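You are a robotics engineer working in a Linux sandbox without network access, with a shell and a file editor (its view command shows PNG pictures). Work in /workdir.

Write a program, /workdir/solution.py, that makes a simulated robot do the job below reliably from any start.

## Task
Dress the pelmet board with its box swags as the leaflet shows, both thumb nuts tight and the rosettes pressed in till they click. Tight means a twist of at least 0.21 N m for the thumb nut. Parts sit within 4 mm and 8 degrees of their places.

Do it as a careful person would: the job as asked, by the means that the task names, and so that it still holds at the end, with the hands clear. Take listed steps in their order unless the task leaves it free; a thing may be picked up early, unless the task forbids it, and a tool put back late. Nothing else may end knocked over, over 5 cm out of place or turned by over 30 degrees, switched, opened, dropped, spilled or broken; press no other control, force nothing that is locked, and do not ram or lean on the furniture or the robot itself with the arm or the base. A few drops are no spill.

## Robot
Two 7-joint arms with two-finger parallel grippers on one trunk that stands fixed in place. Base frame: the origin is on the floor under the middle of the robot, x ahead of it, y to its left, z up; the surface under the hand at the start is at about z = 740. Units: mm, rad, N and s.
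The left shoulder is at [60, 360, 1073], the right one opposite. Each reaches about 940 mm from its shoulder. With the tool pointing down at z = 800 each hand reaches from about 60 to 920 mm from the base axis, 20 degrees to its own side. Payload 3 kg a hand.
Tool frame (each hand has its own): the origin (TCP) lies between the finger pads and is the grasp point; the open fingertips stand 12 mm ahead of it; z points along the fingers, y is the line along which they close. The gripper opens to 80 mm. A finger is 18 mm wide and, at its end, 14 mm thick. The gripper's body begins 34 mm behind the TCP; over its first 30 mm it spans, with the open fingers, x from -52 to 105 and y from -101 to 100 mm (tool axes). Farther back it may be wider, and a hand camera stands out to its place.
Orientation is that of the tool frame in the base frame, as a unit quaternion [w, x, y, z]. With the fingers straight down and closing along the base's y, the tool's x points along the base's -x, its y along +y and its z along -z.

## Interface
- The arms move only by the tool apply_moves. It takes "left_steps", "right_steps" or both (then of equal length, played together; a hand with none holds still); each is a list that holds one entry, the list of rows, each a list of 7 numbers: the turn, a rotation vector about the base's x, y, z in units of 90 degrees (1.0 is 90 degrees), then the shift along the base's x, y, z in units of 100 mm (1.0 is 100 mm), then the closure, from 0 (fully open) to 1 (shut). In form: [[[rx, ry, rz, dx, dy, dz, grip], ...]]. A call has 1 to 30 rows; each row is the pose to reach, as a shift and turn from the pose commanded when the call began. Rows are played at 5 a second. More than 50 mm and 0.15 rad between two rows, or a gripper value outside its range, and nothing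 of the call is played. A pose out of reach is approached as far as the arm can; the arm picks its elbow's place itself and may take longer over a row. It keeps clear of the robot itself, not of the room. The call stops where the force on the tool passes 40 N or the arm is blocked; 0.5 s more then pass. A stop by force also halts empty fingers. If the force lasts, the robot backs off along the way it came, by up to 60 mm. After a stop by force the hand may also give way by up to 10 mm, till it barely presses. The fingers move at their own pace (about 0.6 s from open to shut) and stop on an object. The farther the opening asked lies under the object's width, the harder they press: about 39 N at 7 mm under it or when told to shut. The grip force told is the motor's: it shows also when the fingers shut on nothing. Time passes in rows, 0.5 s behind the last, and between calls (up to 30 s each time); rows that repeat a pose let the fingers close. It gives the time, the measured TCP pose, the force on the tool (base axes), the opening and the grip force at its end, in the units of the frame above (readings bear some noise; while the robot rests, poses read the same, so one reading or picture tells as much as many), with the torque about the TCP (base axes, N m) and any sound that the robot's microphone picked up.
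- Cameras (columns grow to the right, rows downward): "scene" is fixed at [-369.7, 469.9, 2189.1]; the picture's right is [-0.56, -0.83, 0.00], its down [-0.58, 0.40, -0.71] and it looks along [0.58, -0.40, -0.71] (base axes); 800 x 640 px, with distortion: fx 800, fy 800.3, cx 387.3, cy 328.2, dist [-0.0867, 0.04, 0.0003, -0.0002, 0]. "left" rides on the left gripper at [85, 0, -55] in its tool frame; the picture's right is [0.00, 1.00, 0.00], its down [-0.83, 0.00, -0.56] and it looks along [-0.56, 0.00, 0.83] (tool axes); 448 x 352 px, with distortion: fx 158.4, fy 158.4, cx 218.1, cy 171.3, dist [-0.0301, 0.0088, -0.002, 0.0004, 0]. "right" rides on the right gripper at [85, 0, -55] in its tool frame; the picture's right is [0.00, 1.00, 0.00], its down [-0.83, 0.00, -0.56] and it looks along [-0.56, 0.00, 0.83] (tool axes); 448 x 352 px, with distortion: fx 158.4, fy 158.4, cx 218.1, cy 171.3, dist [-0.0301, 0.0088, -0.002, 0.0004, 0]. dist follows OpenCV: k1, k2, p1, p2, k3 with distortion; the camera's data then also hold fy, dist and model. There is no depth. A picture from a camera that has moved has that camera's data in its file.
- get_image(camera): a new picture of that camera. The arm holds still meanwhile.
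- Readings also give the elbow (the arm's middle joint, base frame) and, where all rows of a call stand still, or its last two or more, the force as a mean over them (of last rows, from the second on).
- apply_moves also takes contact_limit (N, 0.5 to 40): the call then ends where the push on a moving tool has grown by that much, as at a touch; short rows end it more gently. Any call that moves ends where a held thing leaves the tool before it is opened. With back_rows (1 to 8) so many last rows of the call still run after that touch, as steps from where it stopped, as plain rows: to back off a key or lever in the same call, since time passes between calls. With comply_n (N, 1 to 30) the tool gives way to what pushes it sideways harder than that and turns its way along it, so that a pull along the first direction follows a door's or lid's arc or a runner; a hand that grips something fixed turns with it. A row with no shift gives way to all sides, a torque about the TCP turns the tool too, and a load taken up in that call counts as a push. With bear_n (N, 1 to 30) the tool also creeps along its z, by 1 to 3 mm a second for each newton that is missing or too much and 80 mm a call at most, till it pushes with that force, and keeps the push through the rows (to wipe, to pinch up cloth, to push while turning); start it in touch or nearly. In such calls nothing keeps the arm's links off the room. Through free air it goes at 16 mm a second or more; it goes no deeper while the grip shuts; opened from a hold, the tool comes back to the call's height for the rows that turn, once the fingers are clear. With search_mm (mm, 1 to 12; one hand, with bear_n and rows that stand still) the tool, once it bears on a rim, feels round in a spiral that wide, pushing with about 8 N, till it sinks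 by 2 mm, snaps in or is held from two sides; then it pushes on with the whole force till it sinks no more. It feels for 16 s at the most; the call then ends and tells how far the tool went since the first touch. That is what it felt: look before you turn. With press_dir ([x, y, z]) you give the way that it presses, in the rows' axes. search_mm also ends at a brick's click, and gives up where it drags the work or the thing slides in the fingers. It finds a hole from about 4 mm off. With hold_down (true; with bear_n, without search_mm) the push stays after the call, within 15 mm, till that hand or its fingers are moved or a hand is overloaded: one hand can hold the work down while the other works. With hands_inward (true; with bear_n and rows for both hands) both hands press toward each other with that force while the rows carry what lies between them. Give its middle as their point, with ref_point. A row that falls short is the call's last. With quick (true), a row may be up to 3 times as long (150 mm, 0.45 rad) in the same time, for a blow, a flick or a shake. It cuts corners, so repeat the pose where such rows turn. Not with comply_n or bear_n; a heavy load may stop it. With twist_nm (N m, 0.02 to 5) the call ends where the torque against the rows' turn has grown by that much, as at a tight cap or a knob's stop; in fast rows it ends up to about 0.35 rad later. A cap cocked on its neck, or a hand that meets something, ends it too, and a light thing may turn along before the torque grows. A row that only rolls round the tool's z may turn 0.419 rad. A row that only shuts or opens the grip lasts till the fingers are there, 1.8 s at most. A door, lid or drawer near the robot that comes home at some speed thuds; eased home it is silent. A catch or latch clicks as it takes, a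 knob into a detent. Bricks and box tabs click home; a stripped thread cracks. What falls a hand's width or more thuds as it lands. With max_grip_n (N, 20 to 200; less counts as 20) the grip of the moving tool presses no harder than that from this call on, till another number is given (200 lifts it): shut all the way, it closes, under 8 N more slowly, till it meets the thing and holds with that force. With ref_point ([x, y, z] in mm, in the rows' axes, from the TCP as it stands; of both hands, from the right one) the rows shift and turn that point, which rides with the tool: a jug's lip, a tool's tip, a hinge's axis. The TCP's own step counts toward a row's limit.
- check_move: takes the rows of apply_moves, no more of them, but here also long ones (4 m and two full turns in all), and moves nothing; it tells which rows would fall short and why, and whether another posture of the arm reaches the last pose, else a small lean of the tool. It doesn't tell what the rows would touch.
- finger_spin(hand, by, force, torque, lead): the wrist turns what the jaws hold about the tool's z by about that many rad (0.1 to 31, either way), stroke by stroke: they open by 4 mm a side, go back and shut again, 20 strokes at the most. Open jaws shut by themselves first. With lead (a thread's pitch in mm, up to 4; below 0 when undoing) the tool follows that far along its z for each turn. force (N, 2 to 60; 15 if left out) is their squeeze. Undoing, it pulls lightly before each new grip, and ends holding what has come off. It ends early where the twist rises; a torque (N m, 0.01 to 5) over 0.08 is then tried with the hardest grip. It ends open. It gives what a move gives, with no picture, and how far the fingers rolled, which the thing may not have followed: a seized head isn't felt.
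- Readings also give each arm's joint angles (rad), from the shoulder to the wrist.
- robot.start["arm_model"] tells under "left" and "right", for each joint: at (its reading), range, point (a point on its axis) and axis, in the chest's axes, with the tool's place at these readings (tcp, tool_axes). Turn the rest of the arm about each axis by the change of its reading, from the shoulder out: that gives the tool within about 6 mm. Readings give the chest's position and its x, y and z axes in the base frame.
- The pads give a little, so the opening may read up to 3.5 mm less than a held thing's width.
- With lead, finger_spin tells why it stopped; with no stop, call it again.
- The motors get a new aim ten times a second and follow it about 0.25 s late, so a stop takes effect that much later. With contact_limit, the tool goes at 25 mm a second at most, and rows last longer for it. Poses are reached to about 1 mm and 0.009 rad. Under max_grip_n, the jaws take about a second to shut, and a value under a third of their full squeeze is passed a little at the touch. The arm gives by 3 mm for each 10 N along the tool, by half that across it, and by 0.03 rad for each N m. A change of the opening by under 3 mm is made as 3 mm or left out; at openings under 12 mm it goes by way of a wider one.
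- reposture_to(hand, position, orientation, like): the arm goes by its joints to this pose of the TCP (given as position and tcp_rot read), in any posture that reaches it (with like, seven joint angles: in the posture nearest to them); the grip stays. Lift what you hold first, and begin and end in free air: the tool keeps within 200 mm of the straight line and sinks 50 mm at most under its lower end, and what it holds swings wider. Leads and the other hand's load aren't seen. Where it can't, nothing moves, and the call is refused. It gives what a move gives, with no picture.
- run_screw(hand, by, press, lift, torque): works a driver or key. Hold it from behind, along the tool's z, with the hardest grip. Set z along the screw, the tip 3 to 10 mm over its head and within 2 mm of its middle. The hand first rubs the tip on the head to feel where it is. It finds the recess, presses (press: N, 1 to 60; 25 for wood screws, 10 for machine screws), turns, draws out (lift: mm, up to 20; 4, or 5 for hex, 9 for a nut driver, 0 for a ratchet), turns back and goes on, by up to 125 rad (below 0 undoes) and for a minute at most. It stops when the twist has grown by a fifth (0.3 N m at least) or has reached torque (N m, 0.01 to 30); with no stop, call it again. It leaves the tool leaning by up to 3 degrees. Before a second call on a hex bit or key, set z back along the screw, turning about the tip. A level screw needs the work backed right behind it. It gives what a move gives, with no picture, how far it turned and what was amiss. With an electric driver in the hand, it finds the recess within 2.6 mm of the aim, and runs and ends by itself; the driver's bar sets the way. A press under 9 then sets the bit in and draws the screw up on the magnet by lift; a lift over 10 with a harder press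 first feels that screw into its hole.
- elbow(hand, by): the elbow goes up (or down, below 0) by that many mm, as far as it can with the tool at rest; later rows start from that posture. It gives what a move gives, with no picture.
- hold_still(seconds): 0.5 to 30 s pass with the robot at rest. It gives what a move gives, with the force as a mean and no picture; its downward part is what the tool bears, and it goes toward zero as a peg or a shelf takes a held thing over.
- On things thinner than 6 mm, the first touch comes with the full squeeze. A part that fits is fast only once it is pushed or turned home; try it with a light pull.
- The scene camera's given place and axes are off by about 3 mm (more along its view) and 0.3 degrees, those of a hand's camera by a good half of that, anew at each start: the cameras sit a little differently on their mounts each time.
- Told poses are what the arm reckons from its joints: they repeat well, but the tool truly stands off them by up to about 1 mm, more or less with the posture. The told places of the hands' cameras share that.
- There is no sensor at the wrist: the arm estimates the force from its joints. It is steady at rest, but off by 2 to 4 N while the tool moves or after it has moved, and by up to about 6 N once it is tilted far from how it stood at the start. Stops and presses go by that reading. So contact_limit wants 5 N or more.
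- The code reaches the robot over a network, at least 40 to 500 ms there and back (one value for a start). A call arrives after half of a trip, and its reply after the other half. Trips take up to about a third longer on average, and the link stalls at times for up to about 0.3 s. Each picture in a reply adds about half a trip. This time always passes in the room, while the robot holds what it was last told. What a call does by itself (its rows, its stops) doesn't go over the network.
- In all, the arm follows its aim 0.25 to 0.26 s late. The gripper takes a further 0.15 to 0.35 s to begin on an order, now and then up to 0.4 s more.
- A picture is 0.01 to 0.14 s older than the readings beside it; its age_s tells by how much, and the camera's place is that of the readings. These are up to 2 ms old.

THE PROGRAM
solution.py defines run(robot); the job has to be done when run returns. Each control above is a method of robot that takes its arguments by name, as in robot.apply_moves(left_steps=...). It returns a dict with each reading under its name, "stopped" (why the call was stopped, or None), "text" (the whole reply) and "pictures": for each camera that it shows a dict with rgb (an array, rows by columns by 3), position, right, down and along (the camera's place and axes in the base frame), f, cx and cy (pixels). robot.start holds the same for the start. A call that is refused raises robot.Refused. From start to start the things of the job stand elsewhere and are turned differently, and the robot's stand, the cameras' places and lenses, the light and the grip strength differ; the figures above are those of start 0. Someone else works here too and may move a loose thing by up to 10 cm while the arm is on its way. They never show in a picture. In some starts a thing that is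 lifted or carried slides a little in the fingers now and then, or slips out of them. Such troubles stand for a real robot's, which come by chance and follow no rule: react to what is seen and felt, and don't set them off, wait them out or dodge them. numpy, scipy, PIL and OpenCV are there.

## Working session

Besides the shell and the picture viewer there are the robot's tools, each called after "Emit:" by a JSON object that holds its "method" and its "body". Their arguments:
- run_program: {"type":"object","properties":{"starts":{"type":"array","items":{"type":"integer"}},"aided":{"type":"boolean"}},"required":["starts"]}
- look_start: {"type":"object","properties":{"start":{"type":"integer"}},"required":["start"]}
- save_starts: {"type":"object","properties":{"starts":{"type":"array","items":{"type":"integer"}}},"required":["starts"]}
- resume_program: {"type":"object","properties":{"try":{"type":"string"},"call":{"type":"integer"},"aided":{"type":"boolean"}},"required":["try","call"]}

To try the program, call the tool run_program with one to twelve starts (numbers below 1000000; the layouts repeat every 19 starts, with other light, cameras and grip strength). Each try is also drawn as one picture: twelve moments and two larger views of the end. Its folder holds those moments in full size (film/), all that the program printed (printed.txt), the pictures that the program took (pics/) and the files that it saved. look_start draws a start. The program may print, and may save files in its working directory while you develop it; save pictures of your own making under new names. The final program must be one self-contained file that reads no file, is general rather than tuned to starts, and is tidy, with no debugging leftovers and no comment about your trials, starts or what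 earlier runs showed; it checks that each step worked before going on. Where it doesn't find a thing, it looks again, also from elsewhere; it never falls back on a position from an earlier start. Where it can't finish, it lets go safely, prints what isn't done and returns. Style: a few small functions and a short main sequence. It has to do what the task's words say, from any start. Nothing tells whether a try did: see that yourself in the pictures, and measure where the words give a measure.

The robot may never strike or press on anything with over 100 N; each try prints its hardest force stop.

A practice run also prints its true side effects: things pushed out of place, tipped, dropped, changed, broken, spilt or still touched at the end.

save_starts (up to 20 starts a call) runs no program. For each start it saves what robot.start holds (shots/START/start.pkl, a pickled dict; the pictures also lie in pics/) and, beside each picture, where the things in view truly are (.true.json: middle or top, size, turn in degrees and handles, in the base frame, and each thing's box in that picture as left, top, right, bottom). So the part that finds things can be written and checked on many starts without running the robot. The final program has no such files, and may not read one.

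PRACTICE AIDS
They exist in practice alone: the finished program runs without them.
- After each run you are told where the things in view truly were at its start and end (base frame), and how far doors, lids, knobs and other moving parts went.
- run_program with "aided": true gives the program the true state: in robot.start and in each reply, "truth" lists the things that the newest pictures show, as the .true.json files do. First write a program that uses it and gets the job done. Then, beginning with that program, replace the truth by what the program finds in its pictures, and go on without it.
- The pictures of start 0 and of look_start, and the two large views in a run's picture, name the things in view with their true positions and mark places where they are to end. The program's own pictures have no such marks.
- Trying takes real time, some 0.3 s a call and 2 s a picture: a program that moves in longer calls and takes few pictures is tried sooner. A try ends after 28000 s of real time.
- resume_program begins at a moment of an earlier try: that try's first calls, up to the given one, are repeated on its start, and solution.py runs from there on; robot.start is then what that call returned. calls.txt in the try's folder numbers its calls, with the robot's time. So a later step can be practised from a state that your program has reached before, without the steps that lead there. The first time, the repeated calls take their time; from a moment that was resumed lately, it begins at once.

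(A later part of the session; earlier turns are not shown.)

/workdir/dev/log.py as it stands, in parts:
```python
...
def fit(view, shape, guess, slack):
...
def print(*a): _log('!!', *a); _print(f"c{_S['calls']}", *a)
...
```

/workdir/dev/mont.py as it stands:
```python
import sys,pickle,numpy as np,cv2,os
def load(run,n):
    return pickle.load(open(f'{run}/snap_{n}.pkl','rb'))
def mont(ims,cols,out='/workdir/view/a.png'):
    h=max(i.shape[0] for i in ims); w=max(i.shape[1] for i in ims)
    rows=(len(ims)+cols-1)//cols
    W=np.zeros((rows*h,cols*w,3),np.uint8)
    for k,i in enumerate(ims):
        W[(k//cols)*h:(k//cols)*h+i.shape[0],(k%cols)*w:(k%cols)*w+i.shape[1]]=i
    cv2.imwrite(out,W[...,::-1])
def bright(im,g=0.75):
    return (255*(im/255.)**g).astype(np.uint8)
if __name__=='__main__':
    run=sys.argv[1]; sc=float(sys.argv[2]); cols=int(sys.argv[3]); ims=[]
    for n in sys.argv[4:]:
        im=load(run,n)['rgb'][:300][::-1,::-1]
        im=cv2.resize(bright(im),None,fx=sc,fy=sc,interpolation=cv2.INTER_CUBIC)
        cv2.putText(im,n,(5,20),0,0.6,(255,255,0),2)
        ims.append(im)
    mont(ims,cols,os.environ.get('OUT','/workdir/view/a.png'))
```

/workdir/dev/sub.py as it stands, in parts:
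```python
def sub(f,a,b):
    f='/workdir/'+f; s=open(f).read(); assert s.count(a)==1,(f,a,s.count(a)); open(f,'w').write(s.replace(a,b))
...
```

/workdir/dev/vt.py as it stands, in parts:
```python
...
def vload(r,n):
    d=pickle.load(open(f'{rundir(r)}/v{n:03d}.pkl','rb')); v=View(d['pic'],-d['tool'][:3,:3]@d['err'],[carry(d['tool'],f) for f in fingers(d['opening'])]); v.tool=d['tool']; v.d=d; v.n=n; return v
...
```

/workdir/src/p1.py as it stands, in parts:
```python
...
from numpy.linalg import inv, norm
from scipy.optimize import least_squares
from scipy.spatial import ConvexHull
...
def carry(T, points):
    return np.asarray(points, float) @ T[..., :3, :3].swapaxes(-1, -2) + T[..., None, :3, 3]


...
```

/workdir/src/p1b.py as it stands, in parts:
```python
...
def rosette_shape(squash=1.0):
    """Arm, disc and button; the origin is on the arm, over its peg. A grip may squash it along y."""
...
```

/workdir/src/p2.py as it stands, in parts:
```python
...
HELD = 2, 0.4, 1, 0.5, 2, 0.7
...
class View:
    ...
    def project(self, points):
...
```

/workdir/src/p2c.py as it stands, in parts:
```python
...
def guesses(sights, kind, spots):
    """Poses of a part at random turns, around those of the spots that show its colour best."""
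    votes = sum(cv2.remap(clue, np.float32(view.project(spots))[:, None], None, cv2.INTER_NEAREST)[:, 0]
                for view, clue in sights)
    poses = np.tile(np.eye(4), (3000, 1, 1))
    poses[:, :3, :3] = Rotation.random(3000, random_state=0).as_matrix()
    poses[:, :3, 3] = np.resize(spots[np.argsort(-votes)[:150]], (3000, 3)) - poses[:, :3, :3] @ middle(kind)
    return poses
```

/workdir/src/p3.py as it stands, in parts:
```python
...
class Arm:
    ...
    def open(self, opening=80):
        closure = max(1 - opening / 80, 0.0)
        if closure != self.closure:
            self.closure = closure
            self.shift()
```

```bash
cd /workdir; cat dev/build.sh dev/log.py dev/drop.py dev/x24.py dev/sub.py dev/vt.py dev/ft.py dev/ft1.py dev/show.py; ls runs | tail -20
```

```text
#!/bin/sh
cd /workdir; cat src/p1.py src/p1b.py src/p2.py src/p2b.py src/p2c.py src/p2d.py src/p3.py src/p4.py src/p5.py src/p6.py > solution.py
for f in "$@"; do cat dev/$f.py >> solution.py; done
python3 -c "import ast;ast.parse(open('/workdir/solution.py').read())" && wc -l solution.py


# ================= development logging (not part of the final program) =================
import pickle, sys
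np.set_printoptions(suppress=True, precision=2, linewidth=200)
_LOG = open('log.txt', 'w', buffering=1)
_print = print
def _log(*a): _print(*a, file=_LOG)
_S = {'n': 0, 'bench': None, 'calls': 0, 'truth': {}}
def _six(T): return np.r_[T[:3, 3], Rotation.from_matrix(T[:3, :3]).as_rotvec(degrees=True)]
def _loc(T):
    b = _S['bench']
    return _six(T if b is None or b.board is None else inv(b.board) @ T)
_call, _view, _fit, _attempt, _binit, _search = Arm.call, Arm.view, fit, attempt, Bench.__init__, search
def _Bench(self, robot):
    _binit(self, robot); _S['bench'] = self; _truth(self.arms[0], robot.start)
Bench.__init__ = _Bench
def call(self, control, **a):
    r = _call(self, control, **a); _S['calls'] += 1
    l = self.reply; who = sys._getframe(2).f_code.co_name
    q = l[self.name + '_joint angles']
    if q[3] > 3.0: _log(f"      q c{_S['calls']} {who}", np.array(q), _loc(self.tool)[:3])
    if r or l.get('heard') or control == 'finger_spin' or who in ('sink', 'open', 'bear'):
        _log(f"  c{_S['calls']} t{l['clock']:.0f} {self.name[0]} {who}/{control[:6]}", _loc(self.tool @ DOWN), 'F', l[self.name + '_force'], 'o', self.opening, l.get('heard') or '', (r or '').replace('the force on the tool changed by as much as was asked', 'touch').replace('stopped in ', '').split(';')[0][:110], l.get('fingers rolled') or '')
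    return r
def _truth(self, l):
    for t in l.get('truth', []):
        old = _S['truth'].setdefault(t['name'], [])
        c = np.r_[t['centre'], t['yaw'], t['tilt']]
        if not any(norm(o[:3] - c[:3]) < 1.5 and abs(o[4] - c[4]) < 1.5 for o in old):
            old.append(c)
            if _S['calls'] > 1: _log('      TRUTH', t['name'], c, 'tool', self.tool[:3, 3])
Arm.call = call
def look(self):
    l = self.robot.get_image(camera=self.name); _S['calls'] += 1
    self.picture = l['pictures'][self.name]; old = self.tool
    self.tool = camera_pose(self.picture) @ self.mount
    if distance(old, self.tool) > 1.2: _log('      drift', _six(inv(old) @ self.tool))
    self.truth = l.get('truth'); _truth(self, l)
    return self.view()
Arm.look = look
def view(self):
    v = _view(self); _S['n'] += 1; v.n = _S['n']
    pickle.dump(dict(pic=self.picture, tool=self.tool, err=self.eye_error(), hand=self.name, opening=self.opening, board=_S['bench'].board, truth=getattr(self, 'truth', None)), open(f'v{v.n:03d}.pkl', 'wb'))
    return v
Arm.view = view
def fit(view, shape, guess, slack):
    f = _fit(view, shape, guess, slack); who = sys._getframe(1).f_code.co_name
    if who == '<listcomp>': who = 'measure'
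    if who == '<genexpr>': who = 'onstud'
    if slack is FIRM: who = 'firm'
    if who not in ('search', 'view', 'is_a', 'firm'):
        _log(f"  c{_S['calls']} v{view.n} {who}", 'at', _loc(f.pose) if who not in ('measure', 'firm') else '', 'moved', _six(inv(guess) @ f.pose), f.shares)
        _S.setdefault('fits', []).append((view.n, who, [tuple(o) for o in shape], guess, slack, f.pose)); pickle.dump(_S['fits'], open('fits.pkl', 'wb'))
    return f
def search(view, shape, *a, **k):
    r = _search(view, shape, *a, **k)
    if sys._getframe(2).f_code.co_name != '<listcomp>': _log(f"  c{_S['calls']} v{view.n} search", ' | '.join(f'{_loc(f.pose)[[0, 1, 5]].round(1)} {f.shares.round(1)}' for f in r[:3]))
    return r
def attempt(step, bench, *a):
    _log('==', step.__name__, [getattr(x, 'name', x) for x in a[:2]], 'call', _S['calls'])
    r = _attempt(step, bench, *a)
    if step is survey: _log('   board', _six(bench.board), 'eye', [arm.eye_error() for arm in bench.arms])
    return r
def print(*a): _log('!!', *a); _print(f"c{_S['calls']}", *a)
_measure = Load.measure
def measure(self, view):
    _S.setdefault('held', []).append((view.n, self.kind.name, self.arm.name, self.held.copy(), self.arm.opening)); pickle.dump(_S['held'], open('held.pkl', 'wb'))
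    return _measure(self, view)
Load.measure = measure
import time
_find_fallen, _plan, _recheck, _match, _sight = find_fallen, plan, recheck, match, sight
def _desc(kind, T):
    L = inv(_S['bench'].board) @ T
    return f"centre {carry(L, middle(kind))[0].round(0)} up {L[2, :3].round(2)}"
def _true(kind, T):
    c = carry(T, middle(kind))[0]; ts = [t for arm in _S['bench'].arms for t in getattr(arm, 'truth', None) or [] if kind.name in t['name']]
    if not ts: return ''
    t = min(ts, key=lambda t: norm(t['centre'] - c))
    return f"TRUE {carry(inv(_S['bench'].board), t['centre'])[0].round(0)} tilt {t['tilt']} vs {np.degrees(np.arccos(T[2, 2])):.0f}"
def match(sights, kind, poses, **k):
    t = time.process_time(); T, q = _match(sights, kind, poses, **k)
    _log(f"  c{_S['calls']} match v{[v.n for v, _ in sights]} q {q:.2f}", _desc(kind, T), _true(kind, T), ('moved %s' % _six(inv(poses[0]) @ T).round(1)) if len(poses) < 9 else '', f'{time.process_time() - t:.0f}s')
    _S.setdefault('matches', []).append(([v.n for v, _ in sights], kind.name, kind.body, kind.lining, T, poses[0], [np.int8(c * 100) for _, c in sights])); pickle.dump(_S['matches'], open('matches.pkl', 'wb'))
    return T, q
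def plan(bench, kind, part, goals, obstacles):
    t = time.process_time()
    _S.setdefault('plans', []).append((kind.name, kind.body, part, [(g.arm.name, g.tool, g.width) for g in goals], obstacles, bench.board, {k: bench.arms[0].robot.start[k] for k in bench.arms[0].robot.start if k != 'truth'})); pickle.dump(_S['plans'], open('plans.pkl', 'wb'))
    chain, route = _plan(bench, kind, part, goals, obstacles)
    _log('   PLAN', [(g.arm.name[0], g.tool[:3, 3].round(0).tolist(), g.tool[:3, 2].round(1).tolist(), round(g.width)) for g in chain], 'down', (part @ chain[0].tool)[:3, 2].round(2), 'out', round(distance(route[0], part)), f'{time.process_time() - t:.0f}s')
    return chain, route


# ================= drop injector (experiments only) =================
import zlib
_D = {'plan': {}, 'rng': None}
_LEN = {'swag': 380, 'bell': 500, 'tail': 230, 'cover strip': 370, 'thumb nut': 420, 'rosette': 420}
_move = Arm.move
def _drop_move(self, goal, stride=40, **options):
    load = self.load
    if load is None or sys._getframe(1).f_code.co_name != 'carry' or sys._getframe(2).f_code.co_name in ('retrieve', 'clear_nuts'): return _move(self, goal, stride, **options)
    if not hasattr(load, 'left'):
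        load.left = _D['rng'].uniform(0.12, 1) * _LEN[load.kind.name] if _D['plan'].pop(load.kind.name, 0) else 1e9
    d = distance(self.tool, goal)
    if d < load.left: load.left -= d; return _move(self, goal, stride, **options)
    shift, turn = gap(self.tool, goal); rows = int(d / 35) + 1
    whole = np.r_[turn / 90, shift / 100]; at = int(load.left / d * rows); loose = 1 - min(load.grip.width + 14, 80) / 80
    path = [(whole * min(r, at + 2, rows) / rows).tolist() + [loose if r > at else 1.0] for r in range(1, at + 5)]
    self.call('apply_moves', **{self.name + '_steps': [path]})
    self.call('hold_still', seconds=1.5)
    _log('   DROP', load.kind.name, 'near', _loc(self.tool @ load.held)[:3].round(0), 'call', _S['calls'])
    self.closure = loose; self.open(0)
    raise Trouble('the held thing left the tool')
Arm.move = _drop_move
def _seed(robot): _D['rng'] = np.random.default_rng(zlib.crc32(np.asarray(robot.start['pictures']['right']['position']).tobytes()))
def _run(robot, steps, names):
    _seed(robot); bench = Bench(robot)
    for number in steps:
        _, step, *a = STEPS[number]
        name = a[0].name if step is hang else {lay_strip: 'cover strip', set_nut: 'thumb nut', set_rosette: 'rosette'}.get(step)
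        _D['plan'] = {name: 1} if name in names else {}
        try: attempt(step, bench, *a)
        except Trouble as t: _print('GAVE UP', number, t); break
    else: _print('ALL DONE')

def run(robot): _run(robot, range(7), ('bell', 'tail'))
def sub(f,a,b):
    f='/workdir/'+f; s=open(f).read(); assert s.count(a)==1,(f,a,s.count(a)); open(f,'w').write(s.replace(a,b))
def between(f,a,b,new):
    f='/workdir/'+f; s=open(f).read(); assert s.count(a)==1,(f,a,s.count(a)); i=s.index(a); k=s.index(b,i) if b else len(s); open(f,'w').write(s[:i]+new+s[k:])
import sys,pickle,glob,numpy as np,cv2
np.set_printoptions(suppress=True,precision=2,linewidth=170)
sys.path.insert(0,'/workdir/dev')
from mont import mont,load,bright
src=''.join(open(f'/workdir/src/{n}.py').read() for n in ('p1','p1b','p2','p2b','p2c','p2d') if glob.glob(f'/workdir/src/{n}.py'))
exec(src)
def tcp(state,h):
    T=pose(*state[h+'_position']); q=state[h+'_tcp_rot']; T[:3,:3]=Rotation.from_quat([*q[1:],q[0]]).as_matrix(); return T
def six(T): return np.r_[T[:3,3],Rotation.from_matrix(T[:3,:3]).as_rotvec(degrees=True)]
def overlay(view,items,sc=3,crop=True,pad=25,lab='',chan=None,size=None):
    im=(np.clip(view.rgb/1.7,0,1)**0.8*255).astype(np.uint8)
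    if chan is not None:
        c=view.rgb@np.array(COLOURS[chan]); im=np.repeat(np.clip(128+c*200,0,255).astype(np.uint8)[...,None],3,2)
    pts=[]
    for shape,T in items:
        for o in shape:
            p,n,off,c=edges(view,o,T,2.5); px=view.project(carry(T,p)); pts.append(np.c_[px,(c>0.03)&(abs(off)<1)])
    pts=np.vstack(pts) if pts else np.zeros((0,3))
    x0,y0,x1,y1=0,0,448,300
    if crop and len(pts):
        x0,y0=np.maximum(pts[:,:2].min(0)-pad,0).astype(int); x1,y1=np.minimum(pts[:,:2].max(0)+pad,(448,300)).astype(int)
    if size: sc=min(size[0]/(x1-x0),size[1]/(y1-y0))
    im=cv2.resize(im[y0:y1,x0:x1],None,fx=sc,fy=sc,interpolation=cv2.INTER_CUBIC)
    for u,v,ok in pts:
        cv2.circle(im,(int(round(((u-x0+.5)*sc-.5)*16)),int(round(((v-y0+.5)*sc-.5)*16))),18,(0,255,0) if ok else (0,160,255),-1,cv2.LINE_AA,4)
    im=im[::-1,::-1].copy(); cv2.putText(im,lab,(4,14),0,0.45,(255,255,0),1)
    return im
def start(n): return pickle.load(open(f'/workdir/shots/{n}/start.pkl','rb'))

def rundir(r):
    g=glob.glob(f'/workdir/runs/{r}') or glob.glob(f'/workdir/runs/{r}_*'); return g[0]
def vload(r,n):
    d=pickle.load(open(f'{rundir(r)}/v{n:03d}.pkl','rb')); v=View(d['pic'],-d['tool'][:3,:3]@d['err'],[carry(d['tool'],f) for f in fingers(d['opening'])]); v.tool=d['tool']; v.d=d; v.n=n; return v
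def fits_of(r): return [(n,who,[Outline(*o) for o in sh],g,sl,p) for n,who,sh,g,sl,p in pickle.load(open(f'{rundir(r)}/fits.pkl','rb'))]
def grid(ims,cols,name):
    h=max(i.shape[0] for i in ims); w=max(i.shape[1] for i in ims); rows=(len(ims)+cols-1)//cols
    out=np.zeros((rows*h,cols*w,3),np.uint8)
    for k,i in enumerate(ims): out[k//cols*h:k//cols*h+i.shape[0],k%cols*w:k%cols*w+i.shape[1]]=i
    cv2.imwrite(f'/workdir/view/{name}.png',out[...,::-1])
def show(r,ns,name='a',cols=2,size=(700,480),crop=True,chan=None,first=True):
    F=fits_of(r); ims=[]
    for n in ns:
        v=vload(r,n); items=[];seen=set()
        for m,who,sh,g,sl,p in F:
            if m==n and not (first and who in seen): items.append((sh,p)); seen.add(who)
        ims.append(overlay(v,items,crop=crop and bool(items),lab=f'{r} v{n}',size=size,chan=chan))
    grid(ims,cols,name)
import sys,time; sys.path.insert(0,'/workdir/dev')
from vt import *
def draw(v,solids,im=None,col=(0,255,0),sc=1.5):
    if im is None: im=cv2.resize((np.clip(v.rgb/1.7,0,1)**0.8*255).astype(np.uint8)[:300],None,fx=sc,fy=sc)
    for s in solids:
        h=cv2.convexHull(np.int32(16*((v.project(s)+.5)*sc-.5))); cv2.polylines(im,[h],True,col,1,cv2.LINE_AA,4)
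    return im
def flip(im,lab):
    im=im[::-1,::-1].copy(); cv2.putText(im,lab,(4,14),0,0.45,(255,255,0),1); return im
def racked(B):
    return {'swagL':(SWAG,B@pose(-141.6,385.3,-44)),'swagR':(SWAG,B@pose(-141.6,-384.7,-44)),'bell':(BELL,B@pose(7.9,411,-8.5)),'tailL':(TAILS[1],B@pose(10.4,310.3,-8.3)),'tailR':(TAILS[-1],B@pose(10.4,-309.6,-8.3)),'ros1':(ROSETTE,B@pose(46.5,-404,-102.3)),'ros2':(ROSETTE,B@pose(46.5,-476,-102.3))}
def hung(B):
    return {'swagL':(SWAG,B@pose(0,114,11)),'swagR':(SWAG,B@pose(0,-114,11)),'bell':(BELL,B@pose(0,0,11)),'tailL':(TAILS[1],B@pose(0,202,11)),'tailR':(TAILS[-1],B@pose(0,-202,11))}
import sys,re; sys.path.insert(0,'/workdir/dev')
from ft import *
def views_of(r,last=10):
    n=len(glob.glob(rundir(r)+'/v*.pkl')); return [vload(r,k) for k in range(n-last+1,n+1)]
def one(r,name,y,inplace,V):
    B=V[0].d['board']; R=racked(B); H=hung(B); kind=R[name][0]
    known=[carry(T,s) for nm in inplace for k,T in [(H if nm[0]=='+' else R)[nm.lstrip('+')]] for s in k.body]
    v=min(V,key=lambda v:norm((inv(B)@v.tool)[:2,3]-(-130,0)))
    st=search(v,STRIP.shape,raised(B,STRIP.rest),(-260,-25),(-300,300),np.arange(-10,11,2))[0]
    known+=[carry(st.pose,STRIP.body[0])]
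    W=sorted(V,key=lambda v:abs((inv(B)@v.tool)[1,3]-y))[:4]
    sights=[(v,clues(v,'red',known+[carry(v.tool,s) for s in fingers(80)])) for v in W]
    spots=carry(B,box(np.arange(-240,60,10),np.arange(y-200,y+200,10),np.arange(TABLE_Z,30,10)))
    t=time.time(); T,q=match(sights,kind,guesses(sights,kind,spots))
    L=inv(B)@T; c=carry(L,(np.vstack(kind.body).min(0)+np.vstack(kind.body).max(0))/2)[0]
    print(r,name,'q %.2f'%q,'centre',c.round(0),'tilt %.0f'%np.degrees(np.arccos(L[2,2])),'low %.0f'%(carry(L,np.vstack(kind.body))[:,2].min()-TABLE_Z),'%.1fs'%(time.time()-t),flush=True)
    v=min(W,key=lambda v:norm((inv(B)@v.tool)[:3,3]-c-(-130,0,250)))
    im=draw(v,[carry(T,s) for s in kind.body],sc=2); u,w=(v.project(carry(B,c))[0]*2).astype(int)
    im=np.pad(im,((150,150),(150,150),(0,0)))[w+30:w+270,u:u+300]
    return flip(im,f'{r[-2:]} {name} {q:.2f}')
if __name__=='__main__':
    ims=[]
    for s in sys.argv[1:]:
        r=f'040_start{s}'; V=views_of(r)
        for l in open(rundir(r)+'/log.txt'):
            if 'DROPPED' in l:
                print('   ',l.strip()[:90]); c=np.array(re.search(r'\[(.*?)\]',l).group(1).split(),float)
                name='bell' if 'bell' in l else 'tailL' if c[1]>0 else 'tailR'
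                ims.append(one(r,name,c[1],['+swagL','+swagR'],V))
    grid(ims,5,'a')
import sys; sys.path.insert(0,'/workdir/dev')
from vt import *
a=sys.argv[1:]; kw={}
while '=' in a[-1]:
    k,v=a.pop().split('='); kw[k]=eval(v)
show(a[0],[int(x) for x in a[1:]],**kw)
042_start1
042_start2
042_start5
042_start6
042_start9
043_start200
043_start201
043_start202
043_start203
043_start204
043_start205
043_start206
043_start207
043_start208
043_start209
043_start210
043_start211
044_start9
045_start0
045_start1
```

```bash
cd /workdir; python3 - <<'E'
import sys; sys.path.insert(0,'dev')
from sub import *
sub('src/p2c.py',"""    votes = sum(cv2.remap(clue, np.float32(view.project(spots))[:, None], None, cv2.INTER_NEAREST)[:, 0]
                for view, clue in sights)
""","""    votes = sum(map_coordinates(clue, view.project(spots).T[::-1], order=0) for view, clue in sights)
""")
sub('src/p1.py',"from scipy.optimize","from scipy.ndimage import map_coordinates\nfrom scipy.optimize")
sub('src/p5.py',"12) :","12):")
E
dev/build.sh log drop x24; grep -n "v6[5-9]\|v7[0-9]\|!!" runs/043_start206/log.txt | cut -c1-200 | head -50; python3 dev/show.py 043_start206 66 67 crop=False
```

```text
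1392 solution.py
153:  c337 v65 search [  46.1 -404.1    0.2] [0.9 0.9 1. ] | [  67.9 -404.5    0.7] [0.4 0.2 0.4] | [  22.8 -407.6  -24.3] [0.5 0.  0.2]
154:  c340 v66 home_in at [  46.56 -403.92 -102.12    0.      0.     -0.09] moved [ 0.49  0.18  0.2   0.    0.   -0.3 ] [0.82 0.69 1.  ]
158:  c348 v67 measure at  moved [-0.44  0.13  0.09 -0.05 -0.27  0.33] [0.   0.1  0.45]
159:  c348 v67 measure at  moved [ 0.06 -0.13 -0.26  0.04  0.77 -0.14] [0.31 0.36 1.  ]
160:  c348 v67 measure at  moved [-0.41 -0.02  0.12  0.01 -0.31 -0.1 ] [0.   0.09 0.27]
161:  c348 v67 measure at  moved [ 0.16  0.   -0.23  0.02  0.73 -0.07] [0.57 0.53 0.59]
162:  c348 v67 measure at  moved [-0.24  0.05  0.03 -0.01  0.1   0.07] [0.   0.18 0.59]
163:  c348 v67 measure at  moved [-0.31 -0.08 -0.55  0.03  3.48 -0.13] [0.26 0.11 0.91]
164:  c348 v67 measure at  moved [ 0.07  0.1   0.06 -0.04 -0.24  0.29] [0.   0.03 0.32]
165:  c348 v67 measure at  moved [ 1.83  0.14 -0.01 -0.03  0.49  0.03] [0.34 0.07 0.41]
166:  c348 v67 measure at  moved [-0.32 -0.01  0.09  0.01 -1.05 -0.06] [0.   0.12 0.  ]
167:  c348 v67 measure at  moved [ 1.03  0.19 -0.04 -0.08  0.5   0.51] [0.42 0.29 0.  ]
168:  c348 v67 measure at  moved [-0.21  0.03  0.04 -0.    0.35 -0.02] [0.07 0.23 0.05]
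169:  c348 v67 measure at  moved [-0.75 -0.04 -0.38  0.01  2.69 -0.12] [0.11 0.39 0.32]
170:  c348 v67 measure at  moved [ 0.34 -0.03  0.16  0.01 -0.78 -0.09] [0.   0.04 0.27]
171:  c348 v67 measure at  moved [-0.3   0.03 -0.25  0.   -0.75  0.12] [0.64 0.58 0.09]
172:  c348 v67 measure at  moved [ 0.63  0.01  0.09  0.   -0.01  0.01] [0.09 0.03 0.55]
173:  c348 v67 measure at  moved [ 0.94  0.04 -0.09  0.    0.51  0.03] [0.31 0.   0.55]
176:!! the rosette is no longer as it was gripped; 3 more tries
178:  c359 v68 search [  46.1 -403.3    2.4] [0.9 0.9 1. ] | [  18.  -407.5  -24.3] [0.2 0.3 0.2] | [  67.3 -401.4    4.6] [0.3 0.1 0.2]
179:  c362 v69 home_in at [  46.54 -404.24 -102.03   -0.      0.      0.49] moved [ 0.45 -1.    0.18 -0.   -0.   -1.94] [0.82 0.68 1.  ]
183:  c370 v70 measure at  moved [-0.62  0.12  0.07 -0.05 -0.27  0.29] [0.02 0.1  0.32]
184:  c370 v70 measure at  moved [ 0.04  0.04 -0.21  0.02  0.88 -0.22] [0.33 0.25 0.77]
185:  c370 v70 measure at  moved [-0.7  -0.01  0.12  0.01 -1.12 -0.05] [0.   0.11 0.27]
186:  c370 v70 measure at  moved [-0.03 -0.04 -0.08  0.03  0.37 -0.04] [0.49 0.5  0.59]
187:  c370 v70 measure at  moved [-0.34  0.05  0.16 -0.02 -0.12  0.14] [0.   0.16 0.45]
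188:  c370 v70 measure at  moved [-0.43 -0.07 -0.52  0.03  3.51 -0.12] [0.31 0.19 0.91]
189:  c370 v70 measure at  moved [-0.42 -0.02 -0.12  0.01  0.58 -0.08] [0.02 0.02 0.27]
190:  c370 v70 measure at  moved [ 1.58  0.02 -0.09  0.    0.72 -0.06] [0.24 0.07 0.36]
191:  c370 v70 measure at  moved [-0.27  0.    0.14  0.01 -1.39 -0.09] [0.   0.12 0.  ]
192:  c370 v70 measure at  moved [ 1.49  0.18 -0.05 -0.08  0.38  0.44] [0.47 0.18 0.05]
193:  c370 v70 measure at  moved [-0.07  0.01  0.06  0.    0.23 -0.03] [0.1  0.23 0.05]
194:  c370 v70 measure at  moved [-0.81 -0.06 -0.41  0.04  2.64 -0.1 ] [0.17 0.43 0.36]
195:  c370 v70 measure at  moved [-0.07 -0.02  0.24  0.01 -1.62 -0.07] [0.   0.06 0.27]
196:  c370 v70 measure at  moved [-0.32 -0.07 -0.03 -0.   -1.74 -0.  ] [0.67 0.5  0.14]
197:  c370 v70 measure at  moved [ 0.65  0.05  0.14 -0.02 -0.3   0.1 ] [0.09 0.03 0.45]
198:  c370 v70 measure at  moved [ 0.81 -0.02 -0.04  0.02  0.42 -0.02] [0.31 0.   0.55]
201:!! the rosette is no longer as it was gripped; 2 more tries
203:  c381 v71 search [  46.1 -403.4    2.5] [0.8 0.9 1. ] | [  21.  -408.1  -24.3] [0.6 0.  0.2] | [-150.1 -458.7    1.4] [0.  0.5 0. ]
204:  c384 v72 home_in at [  47.2  -404.15 -102.02    0.      0.      1.06] moved [ 1.12 -0.81  0.18  0.    0.   -1.4 ] [0.82 0.72 0.95]
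208:  c392 v73 measure at  moved [-0.68  0.08 -0.07 -0.03  0.13  0.15] [0.   0.12 0.32]
209:  c392 v73 measure at  moved [-0.06 -0.15 -0.14  0.05  0.62 -0.06] [0.26 0.29 0.86]
210:  c392 v73 measure at  moved [-0.61  0.01  0.11 -0.   -0.87 -0.  ] [0.   0.11 0.27]
211:  c392 v73 measure at  moved [ 0.18 -0.14 -0.16  0.04  0.62 -0.04] [0.57 0.5  0.55]
212:  c392 v73 measure at  moved [-0.32  0.08  0.1  -0.03 -0.03  0.16] [0.   0.26 0.45]
213:  c392 v73 measure at  moved [-0.4  -0.08 -0.54  0.03  3.44 -0.11] [0.21 0.07 0.95]
214:  c392 v73 measure at  moved [-0.4  -0.07 -0.19  0.03  1.13 -0.21] [0.04 0.05 0.32]
215:  c392 v73 measure at  moved [ 1.64  0.04 -0.11 -0.    0.72 -0.03] [0.29 0.07 0.45]
216:  c392 v73 measure at  moved [-0.31  0.    0.12  0.   -1.33  0.03] [0.   0.12 0.  ]
217:  c392 v73 measure at  moved [ 1.67  0.17 -0.05 -0.08  0.74  0.56] [0.44 0.29 0.05]
```

View /workdir/view/a.png

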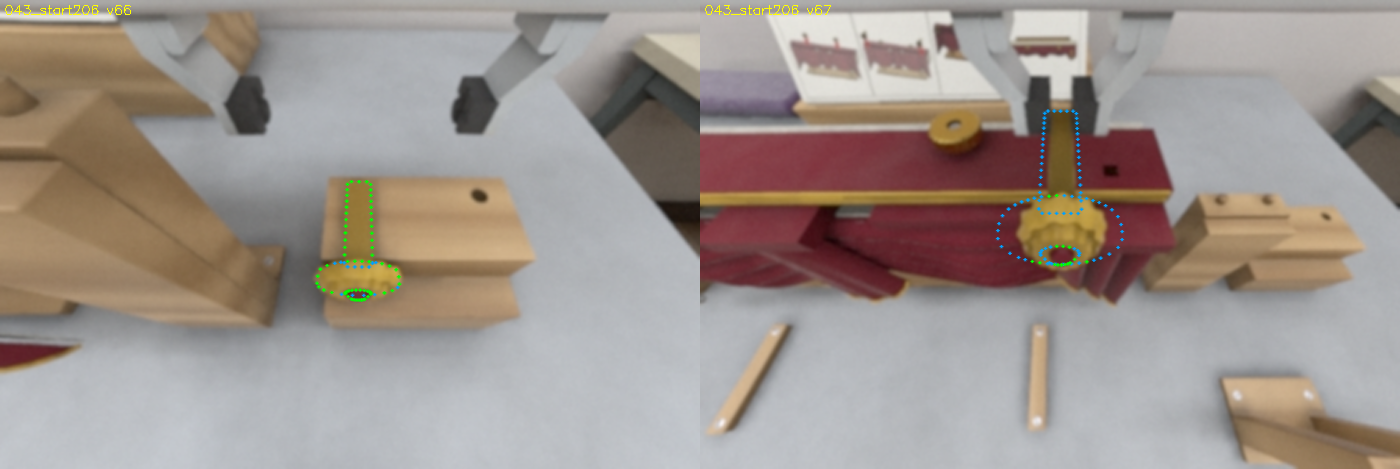

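```bash
cd /workdir; cat > dev/t_ros.py <<'E'
import sys; sys.path.insert(0,'/workdir/dev')
from vt import *
import os
for d in sorted(glob.glob('/workdir/runs/043_*')+glob.glob('/workdir/runs/039_*')):
    r=os.path.basename(d)
    if not os.path.exists(d+'/held.pkl'): continue
    H=[h for h in pickle.load(open(d+'/held.pkl','rb')) if h[1]=='rosette'][:2]
    for n,name,arm,held,op in H:
        v=vload(r,n); out=[]
        for s in (0.55,0.6,0.65,0.7,0.75,0.8,0.9,1.0):
            sh=[o._replace(points=carry(held,o.points)) for o in rosette_shape(s)]
            f=fit(v,sh,v.tool,HELD); out.append((f.shares.sum(),s,f.shares))
        b=max(out,key=lambda o:o[0])
        print(r[4:],n,op,b[1],b[2],' '.join('%.1f'%o[0] for o in out))
E
python3 dev/t_ros.py
```

```text
start114 63 7.9 0.65 [0.74 0.72 1.  ] 1.6 2.2 2.5 2.3 1.4 1.0 0.9 0.8
start114 68 7.9 0.65 [0.69 0.46 0.82] 1.3 1.7 2.0 1.8 1.5 1.0 0.6 0.6
start115 90 7.7 0.65 [0.7  0.78 1.  ] 1.9 2.4 2.5 1.9 1.5 0.9 0.8 0.8
start115 95 7.7 0.65 [0.59 0.46 0.95] 1.3 2.0 2.0 1.8 1.4 1.0 0.8 0.6
start116 63 8.2 0.65 [0.74 0.75 0.95] 1.5 2.2 2.4 2.3 1.5 1.2 0.9 0.8
start116 68 8.2 0.65 [0.72 0.52 1.  ] 1.3 1.7 2.2 2.1 1.6 1.2 0.7 0.6
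start117 63 7.8 0.65 [0.66 0.75 1.  ] 1.8 2.3 2.4 1.8 1.2 1.2 0.8 0.7
start117 67 7.8 0.65 [0.64 0.45 0.95] 1.4 1.9 2.0 1.7 1.3 0.9 0.6 0.5
start118 63 7.5 0.6 [0.7  0.68 0.91] 1.7 2.3 2.3 1.7 1.0 0.9 0.9 0.8
start118 68 7.5 0.65 [0.56 0.57 0.95] 1.4 2.0 2.1 1.9 1.3 1.0 0.7 0.7
start120 63 8.0 0.65 [0.76 0.72 0.91] 1.6 2.3 2.4 2.0 1.3 1.0 1.0 0.7
start120 68 8.0 0.65 [0.72 0.62 0.95] 1.3 2.1 2.3 2.2 1.4 0.9 0.7 0.7
start121 63 7.8 0.65 [0.7  0.75 0.95] 1.7 2.3 2.4 2.0 1.3 1.1 0.9 0.7
start121 68 7.8 0.65 [0.56 0.68 1.  ] 1.3 1.9 2.2 2.0 1.5 1.0 0.8 0.7
start129 66 7.7 0.65 [0.63 0.57 0.91] 1.3 1.8 2.1 2.1 1.5 1.2 0.8 0.7
start129 71 7.7 0.65 [0.66 0.61 0.95] 1.3 2.0 2.2 2.0 1.6 1.2 0.8 0.7
start200 63 8.1 0.65 [0.63 0.78 0.95] 1.6 2.2 2.4 2.1 1.5 1.0 1.0 0.7
start200 67 8.1 0.7 [0.54 0.57 1.  ] 1.2 1.9 2.0 2.1 1.6 1.0 0.7 0.6
start201 63 7.6 0.6 [0.73 0.68 0.91] 1.8 2.3 2.2 1.7 1.4 1.0 0.7 0.8
start201 68 7.6 0.65 [0.59 0.59 0.95] 1.6 2.0 2.1 1.9 1.5 1.2 0.7 0.7
start202 57 7.8 0.65 [0.68 0.69 0.95] 1.6 2.3 2.3 1.9 1.5 0.9 0.9 0.9
start202 62 7.8 0.65 [0.63 0.52 0.95] 1.3 1.9 2.1 1.8 1.4 1.1 0.7 0.7
start203 63 8.0 0.65 [0.78 0.63 1.  ] 1.5 2.2 2.4 2.1 1.4 1.3 0.7 0.5
start203 68 8.0 0.65 [0.64 0.47 1.  ] 1.3 1.8 2.1 1.9 1.4 0.8 0.7 0.5
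start206 63 8.2 0.65 [0.74 0.75 1.  ] 1.5 1.9 2.5 2.1 1.5 1.2 0.8 0.7
start206 67 8.2 0.7 [0.54 0.64 0.91] 1.2 1.7 1.9 2.1 1.6 1.2 0.9 0.6
start207 63 7.6 0.6 [0.71 0.72 0.91] 1.8 2.3 2.2 1.7 1.1 1.0 0.8 0.8
start207 68 7.6 0.65 [0.54 0.61 1.  ] 1.5 2.1 2.1 1.8 1.3 0.9 0.8 0.6
start208 63 7.8 0.6 [0.74 0.76 0.95] 1.9 2.5 2.4 2.0 1.6 1.3 0.9 0.8
start208 68 7.8 0.65 [0.72 0.61 0.95] 1.5 2.0 2.3 2.0 1.5 1.0 0.8 0.7
start210 63 8.1 0.65 [0.69 0.71 0.95] 1.7 2.3 2.3 2.0 1.5 1.1 0.9 0.7
start210 68 8.1 0.65 [0.67 0.57 0.95] 1.5 2.0 2.2 2.0 1.5 1.0 0.8 0.7
start211 63 8.1 0.65 [0.68 0.71 0.95] 1.4 2.1 2.4 2.0 1.4 1.1 0.9 0.9
start211 68 8.1 0.7 [0.52 0.63 0.91] 1.2 1.7 2.0 2.1 1.7 1.1 0.8 0.6
```

Emit:
{"method": "run_program", "body": {"starts": [0,1], "aided": true}}

```text
start 0: the program ran to its end; ended at 622 s after 347 calls; force stops 0; side effects: none; picture: runs/046_start0/film.png
truly, at the start (base frame, mm): sample swag middle [587.0, 235.0, 815.0], turned -90.0 degrees; sample swag middle [587.0, -535.0, 815.0], turned -90.0 degrees; pleated tail middle [733.0, 160.0, 832.0], turned -90.0 degrees; pleated tail middle [733.0, -460.0, 832.0], turned -90.0 degrees; fabric bell middle [732.0, 260.0, 858.0], turned -90.0 degrees; cover strip middle [647.0, -173.0, 756.0], turned -90.0 degrees; thumb nut middle [576.0, -149.0, 747.0], turned -62.0 degrees; gold rosette middle [760.0, -554.0, 814.0], turned -90.0 degrees; thumb nut middle [548.0, -91.0, 747.0], turned -84.0 degrees; gold rosette middle [760.0, -626.0, 814.0], turned -90.0 degrees
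truly, at the end (base frame, mm): sample swag middle [727.0, -36.0, 870.0], turned -90.0 degrees; sample swag middle [727.0, -265.0, 870.0], turned -90.0 degrees; pleated tail middle [733.0, 160.0, 832.0], turned -90.0 degrees; pleated tail middle [733.0, -460.0, 832.0], turned -90.0 degrees; fabric bell middle [684.0, -158.0, 753.0], turned -104.0 degrees; cover strip middle [599.0, -173.0, 756.0], turned -90.0 degrees; thumb nut middle [543.0, -300.0, 747.0], turned -69.0 degrees; gold rosette middle [760.0, -554.0, 814.0], turned -90.0 degrees; thumb nut middle [543.0, -50.0, 747.0], turned -68.0 degrees; gold rosette middle [760.0, -626.0, 814.0], turned -90.0 degrees
c134 the held thing left the tool; 5 more tries
c179 the bell lies out of reach; 4 more tries
c221 the bell lies out of reach; 3 more tries
c263 the bell lies out of reach; 2 more tries
c305 the bell lies out of reach; 1 more tries
c347 the bell lies out of reach; 0 more tries
GAVE UP 4 the bell lies out of reach

start 1: the program ran to its end; ended at 1034 s after 519 calls; force stops 0; side effects: none; picture: runs/046_start1/film.png
truly, at the start (base frame, mm): sample swag middle [587.0, 235.0, 815.0], turned -90.0 degrees; sample swag middle [587.0, -535.0, 815.0], turned -90.0 degrees; pleated tail middle [733.0, 160.0, 832.0], turned -90.0 degrees; pleated tail middle [733.0, -460.0, 832.0], turned -90.0 degrees; fabric bell middle [732.0, 260.0, 858.0], turned -90.0 degrees; cover strip middle [665.0, -131.0, 756.0], turned -95.0 degrees; thumb nut middle [560.0, -51.0, 747.0], turned -120.0 degrees; gold rosette middle [760.0, -554.0, 814.0], turned -90.0 degrees; thumb nut middle [583.0, -154.0, 747.0], turned -87.0 degrees; gold rosette middle [760.0, -626.0, 814.0],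 turned -90.0 degrees
truly, at the end (base frame, mm): sample swag middle [727.0, -36.0, 870.0], turned -90.0 degrees; sample swag middle [727.0, -265.0, 870.0], turned -90.0 degrees; pleated tail middle [680.0, -87.0, 825.0], turned 40.0 degrees; pleated tail middle [733.0, -460.0, 832.0], turned -90.0 degrees; fabric bell middle [723.0, -150.0, 877.0], turned -89.0 degrees; cover strip middle [579.0, -131.0, 752.0], turned -89.0 degrees; thumb nut middle [536.0, -8.0, 747.0], turned -113.0 degrees; gold rosette middle [760.0, -554.0, 814.0], turned -90.0 degrees; thumb nut middle [540.0, -257.0, 747.0], turned -87.0 degrees; gold rosette middle [760.0, -626.0, 814.0], turned -90.0 degrees
c124 the held thing left the tool; 5 more tries
c170 the bell lies out of reach; 4 more tries
c252 it found no way there; 3 more tries
c365 the held thing left the tool; 5 more tries
c398 the tail lies out of reach; 4 more tries
c428 the tail lies out of reach; 3 more tries
c458 the tail is not to be found on the bench; 2 more tries
c488 the tail lies out of reach; 1 more tries
c518 the tail lies out of reach; 0 more tries
GAVE UP 5 the tail lies out of reach
```

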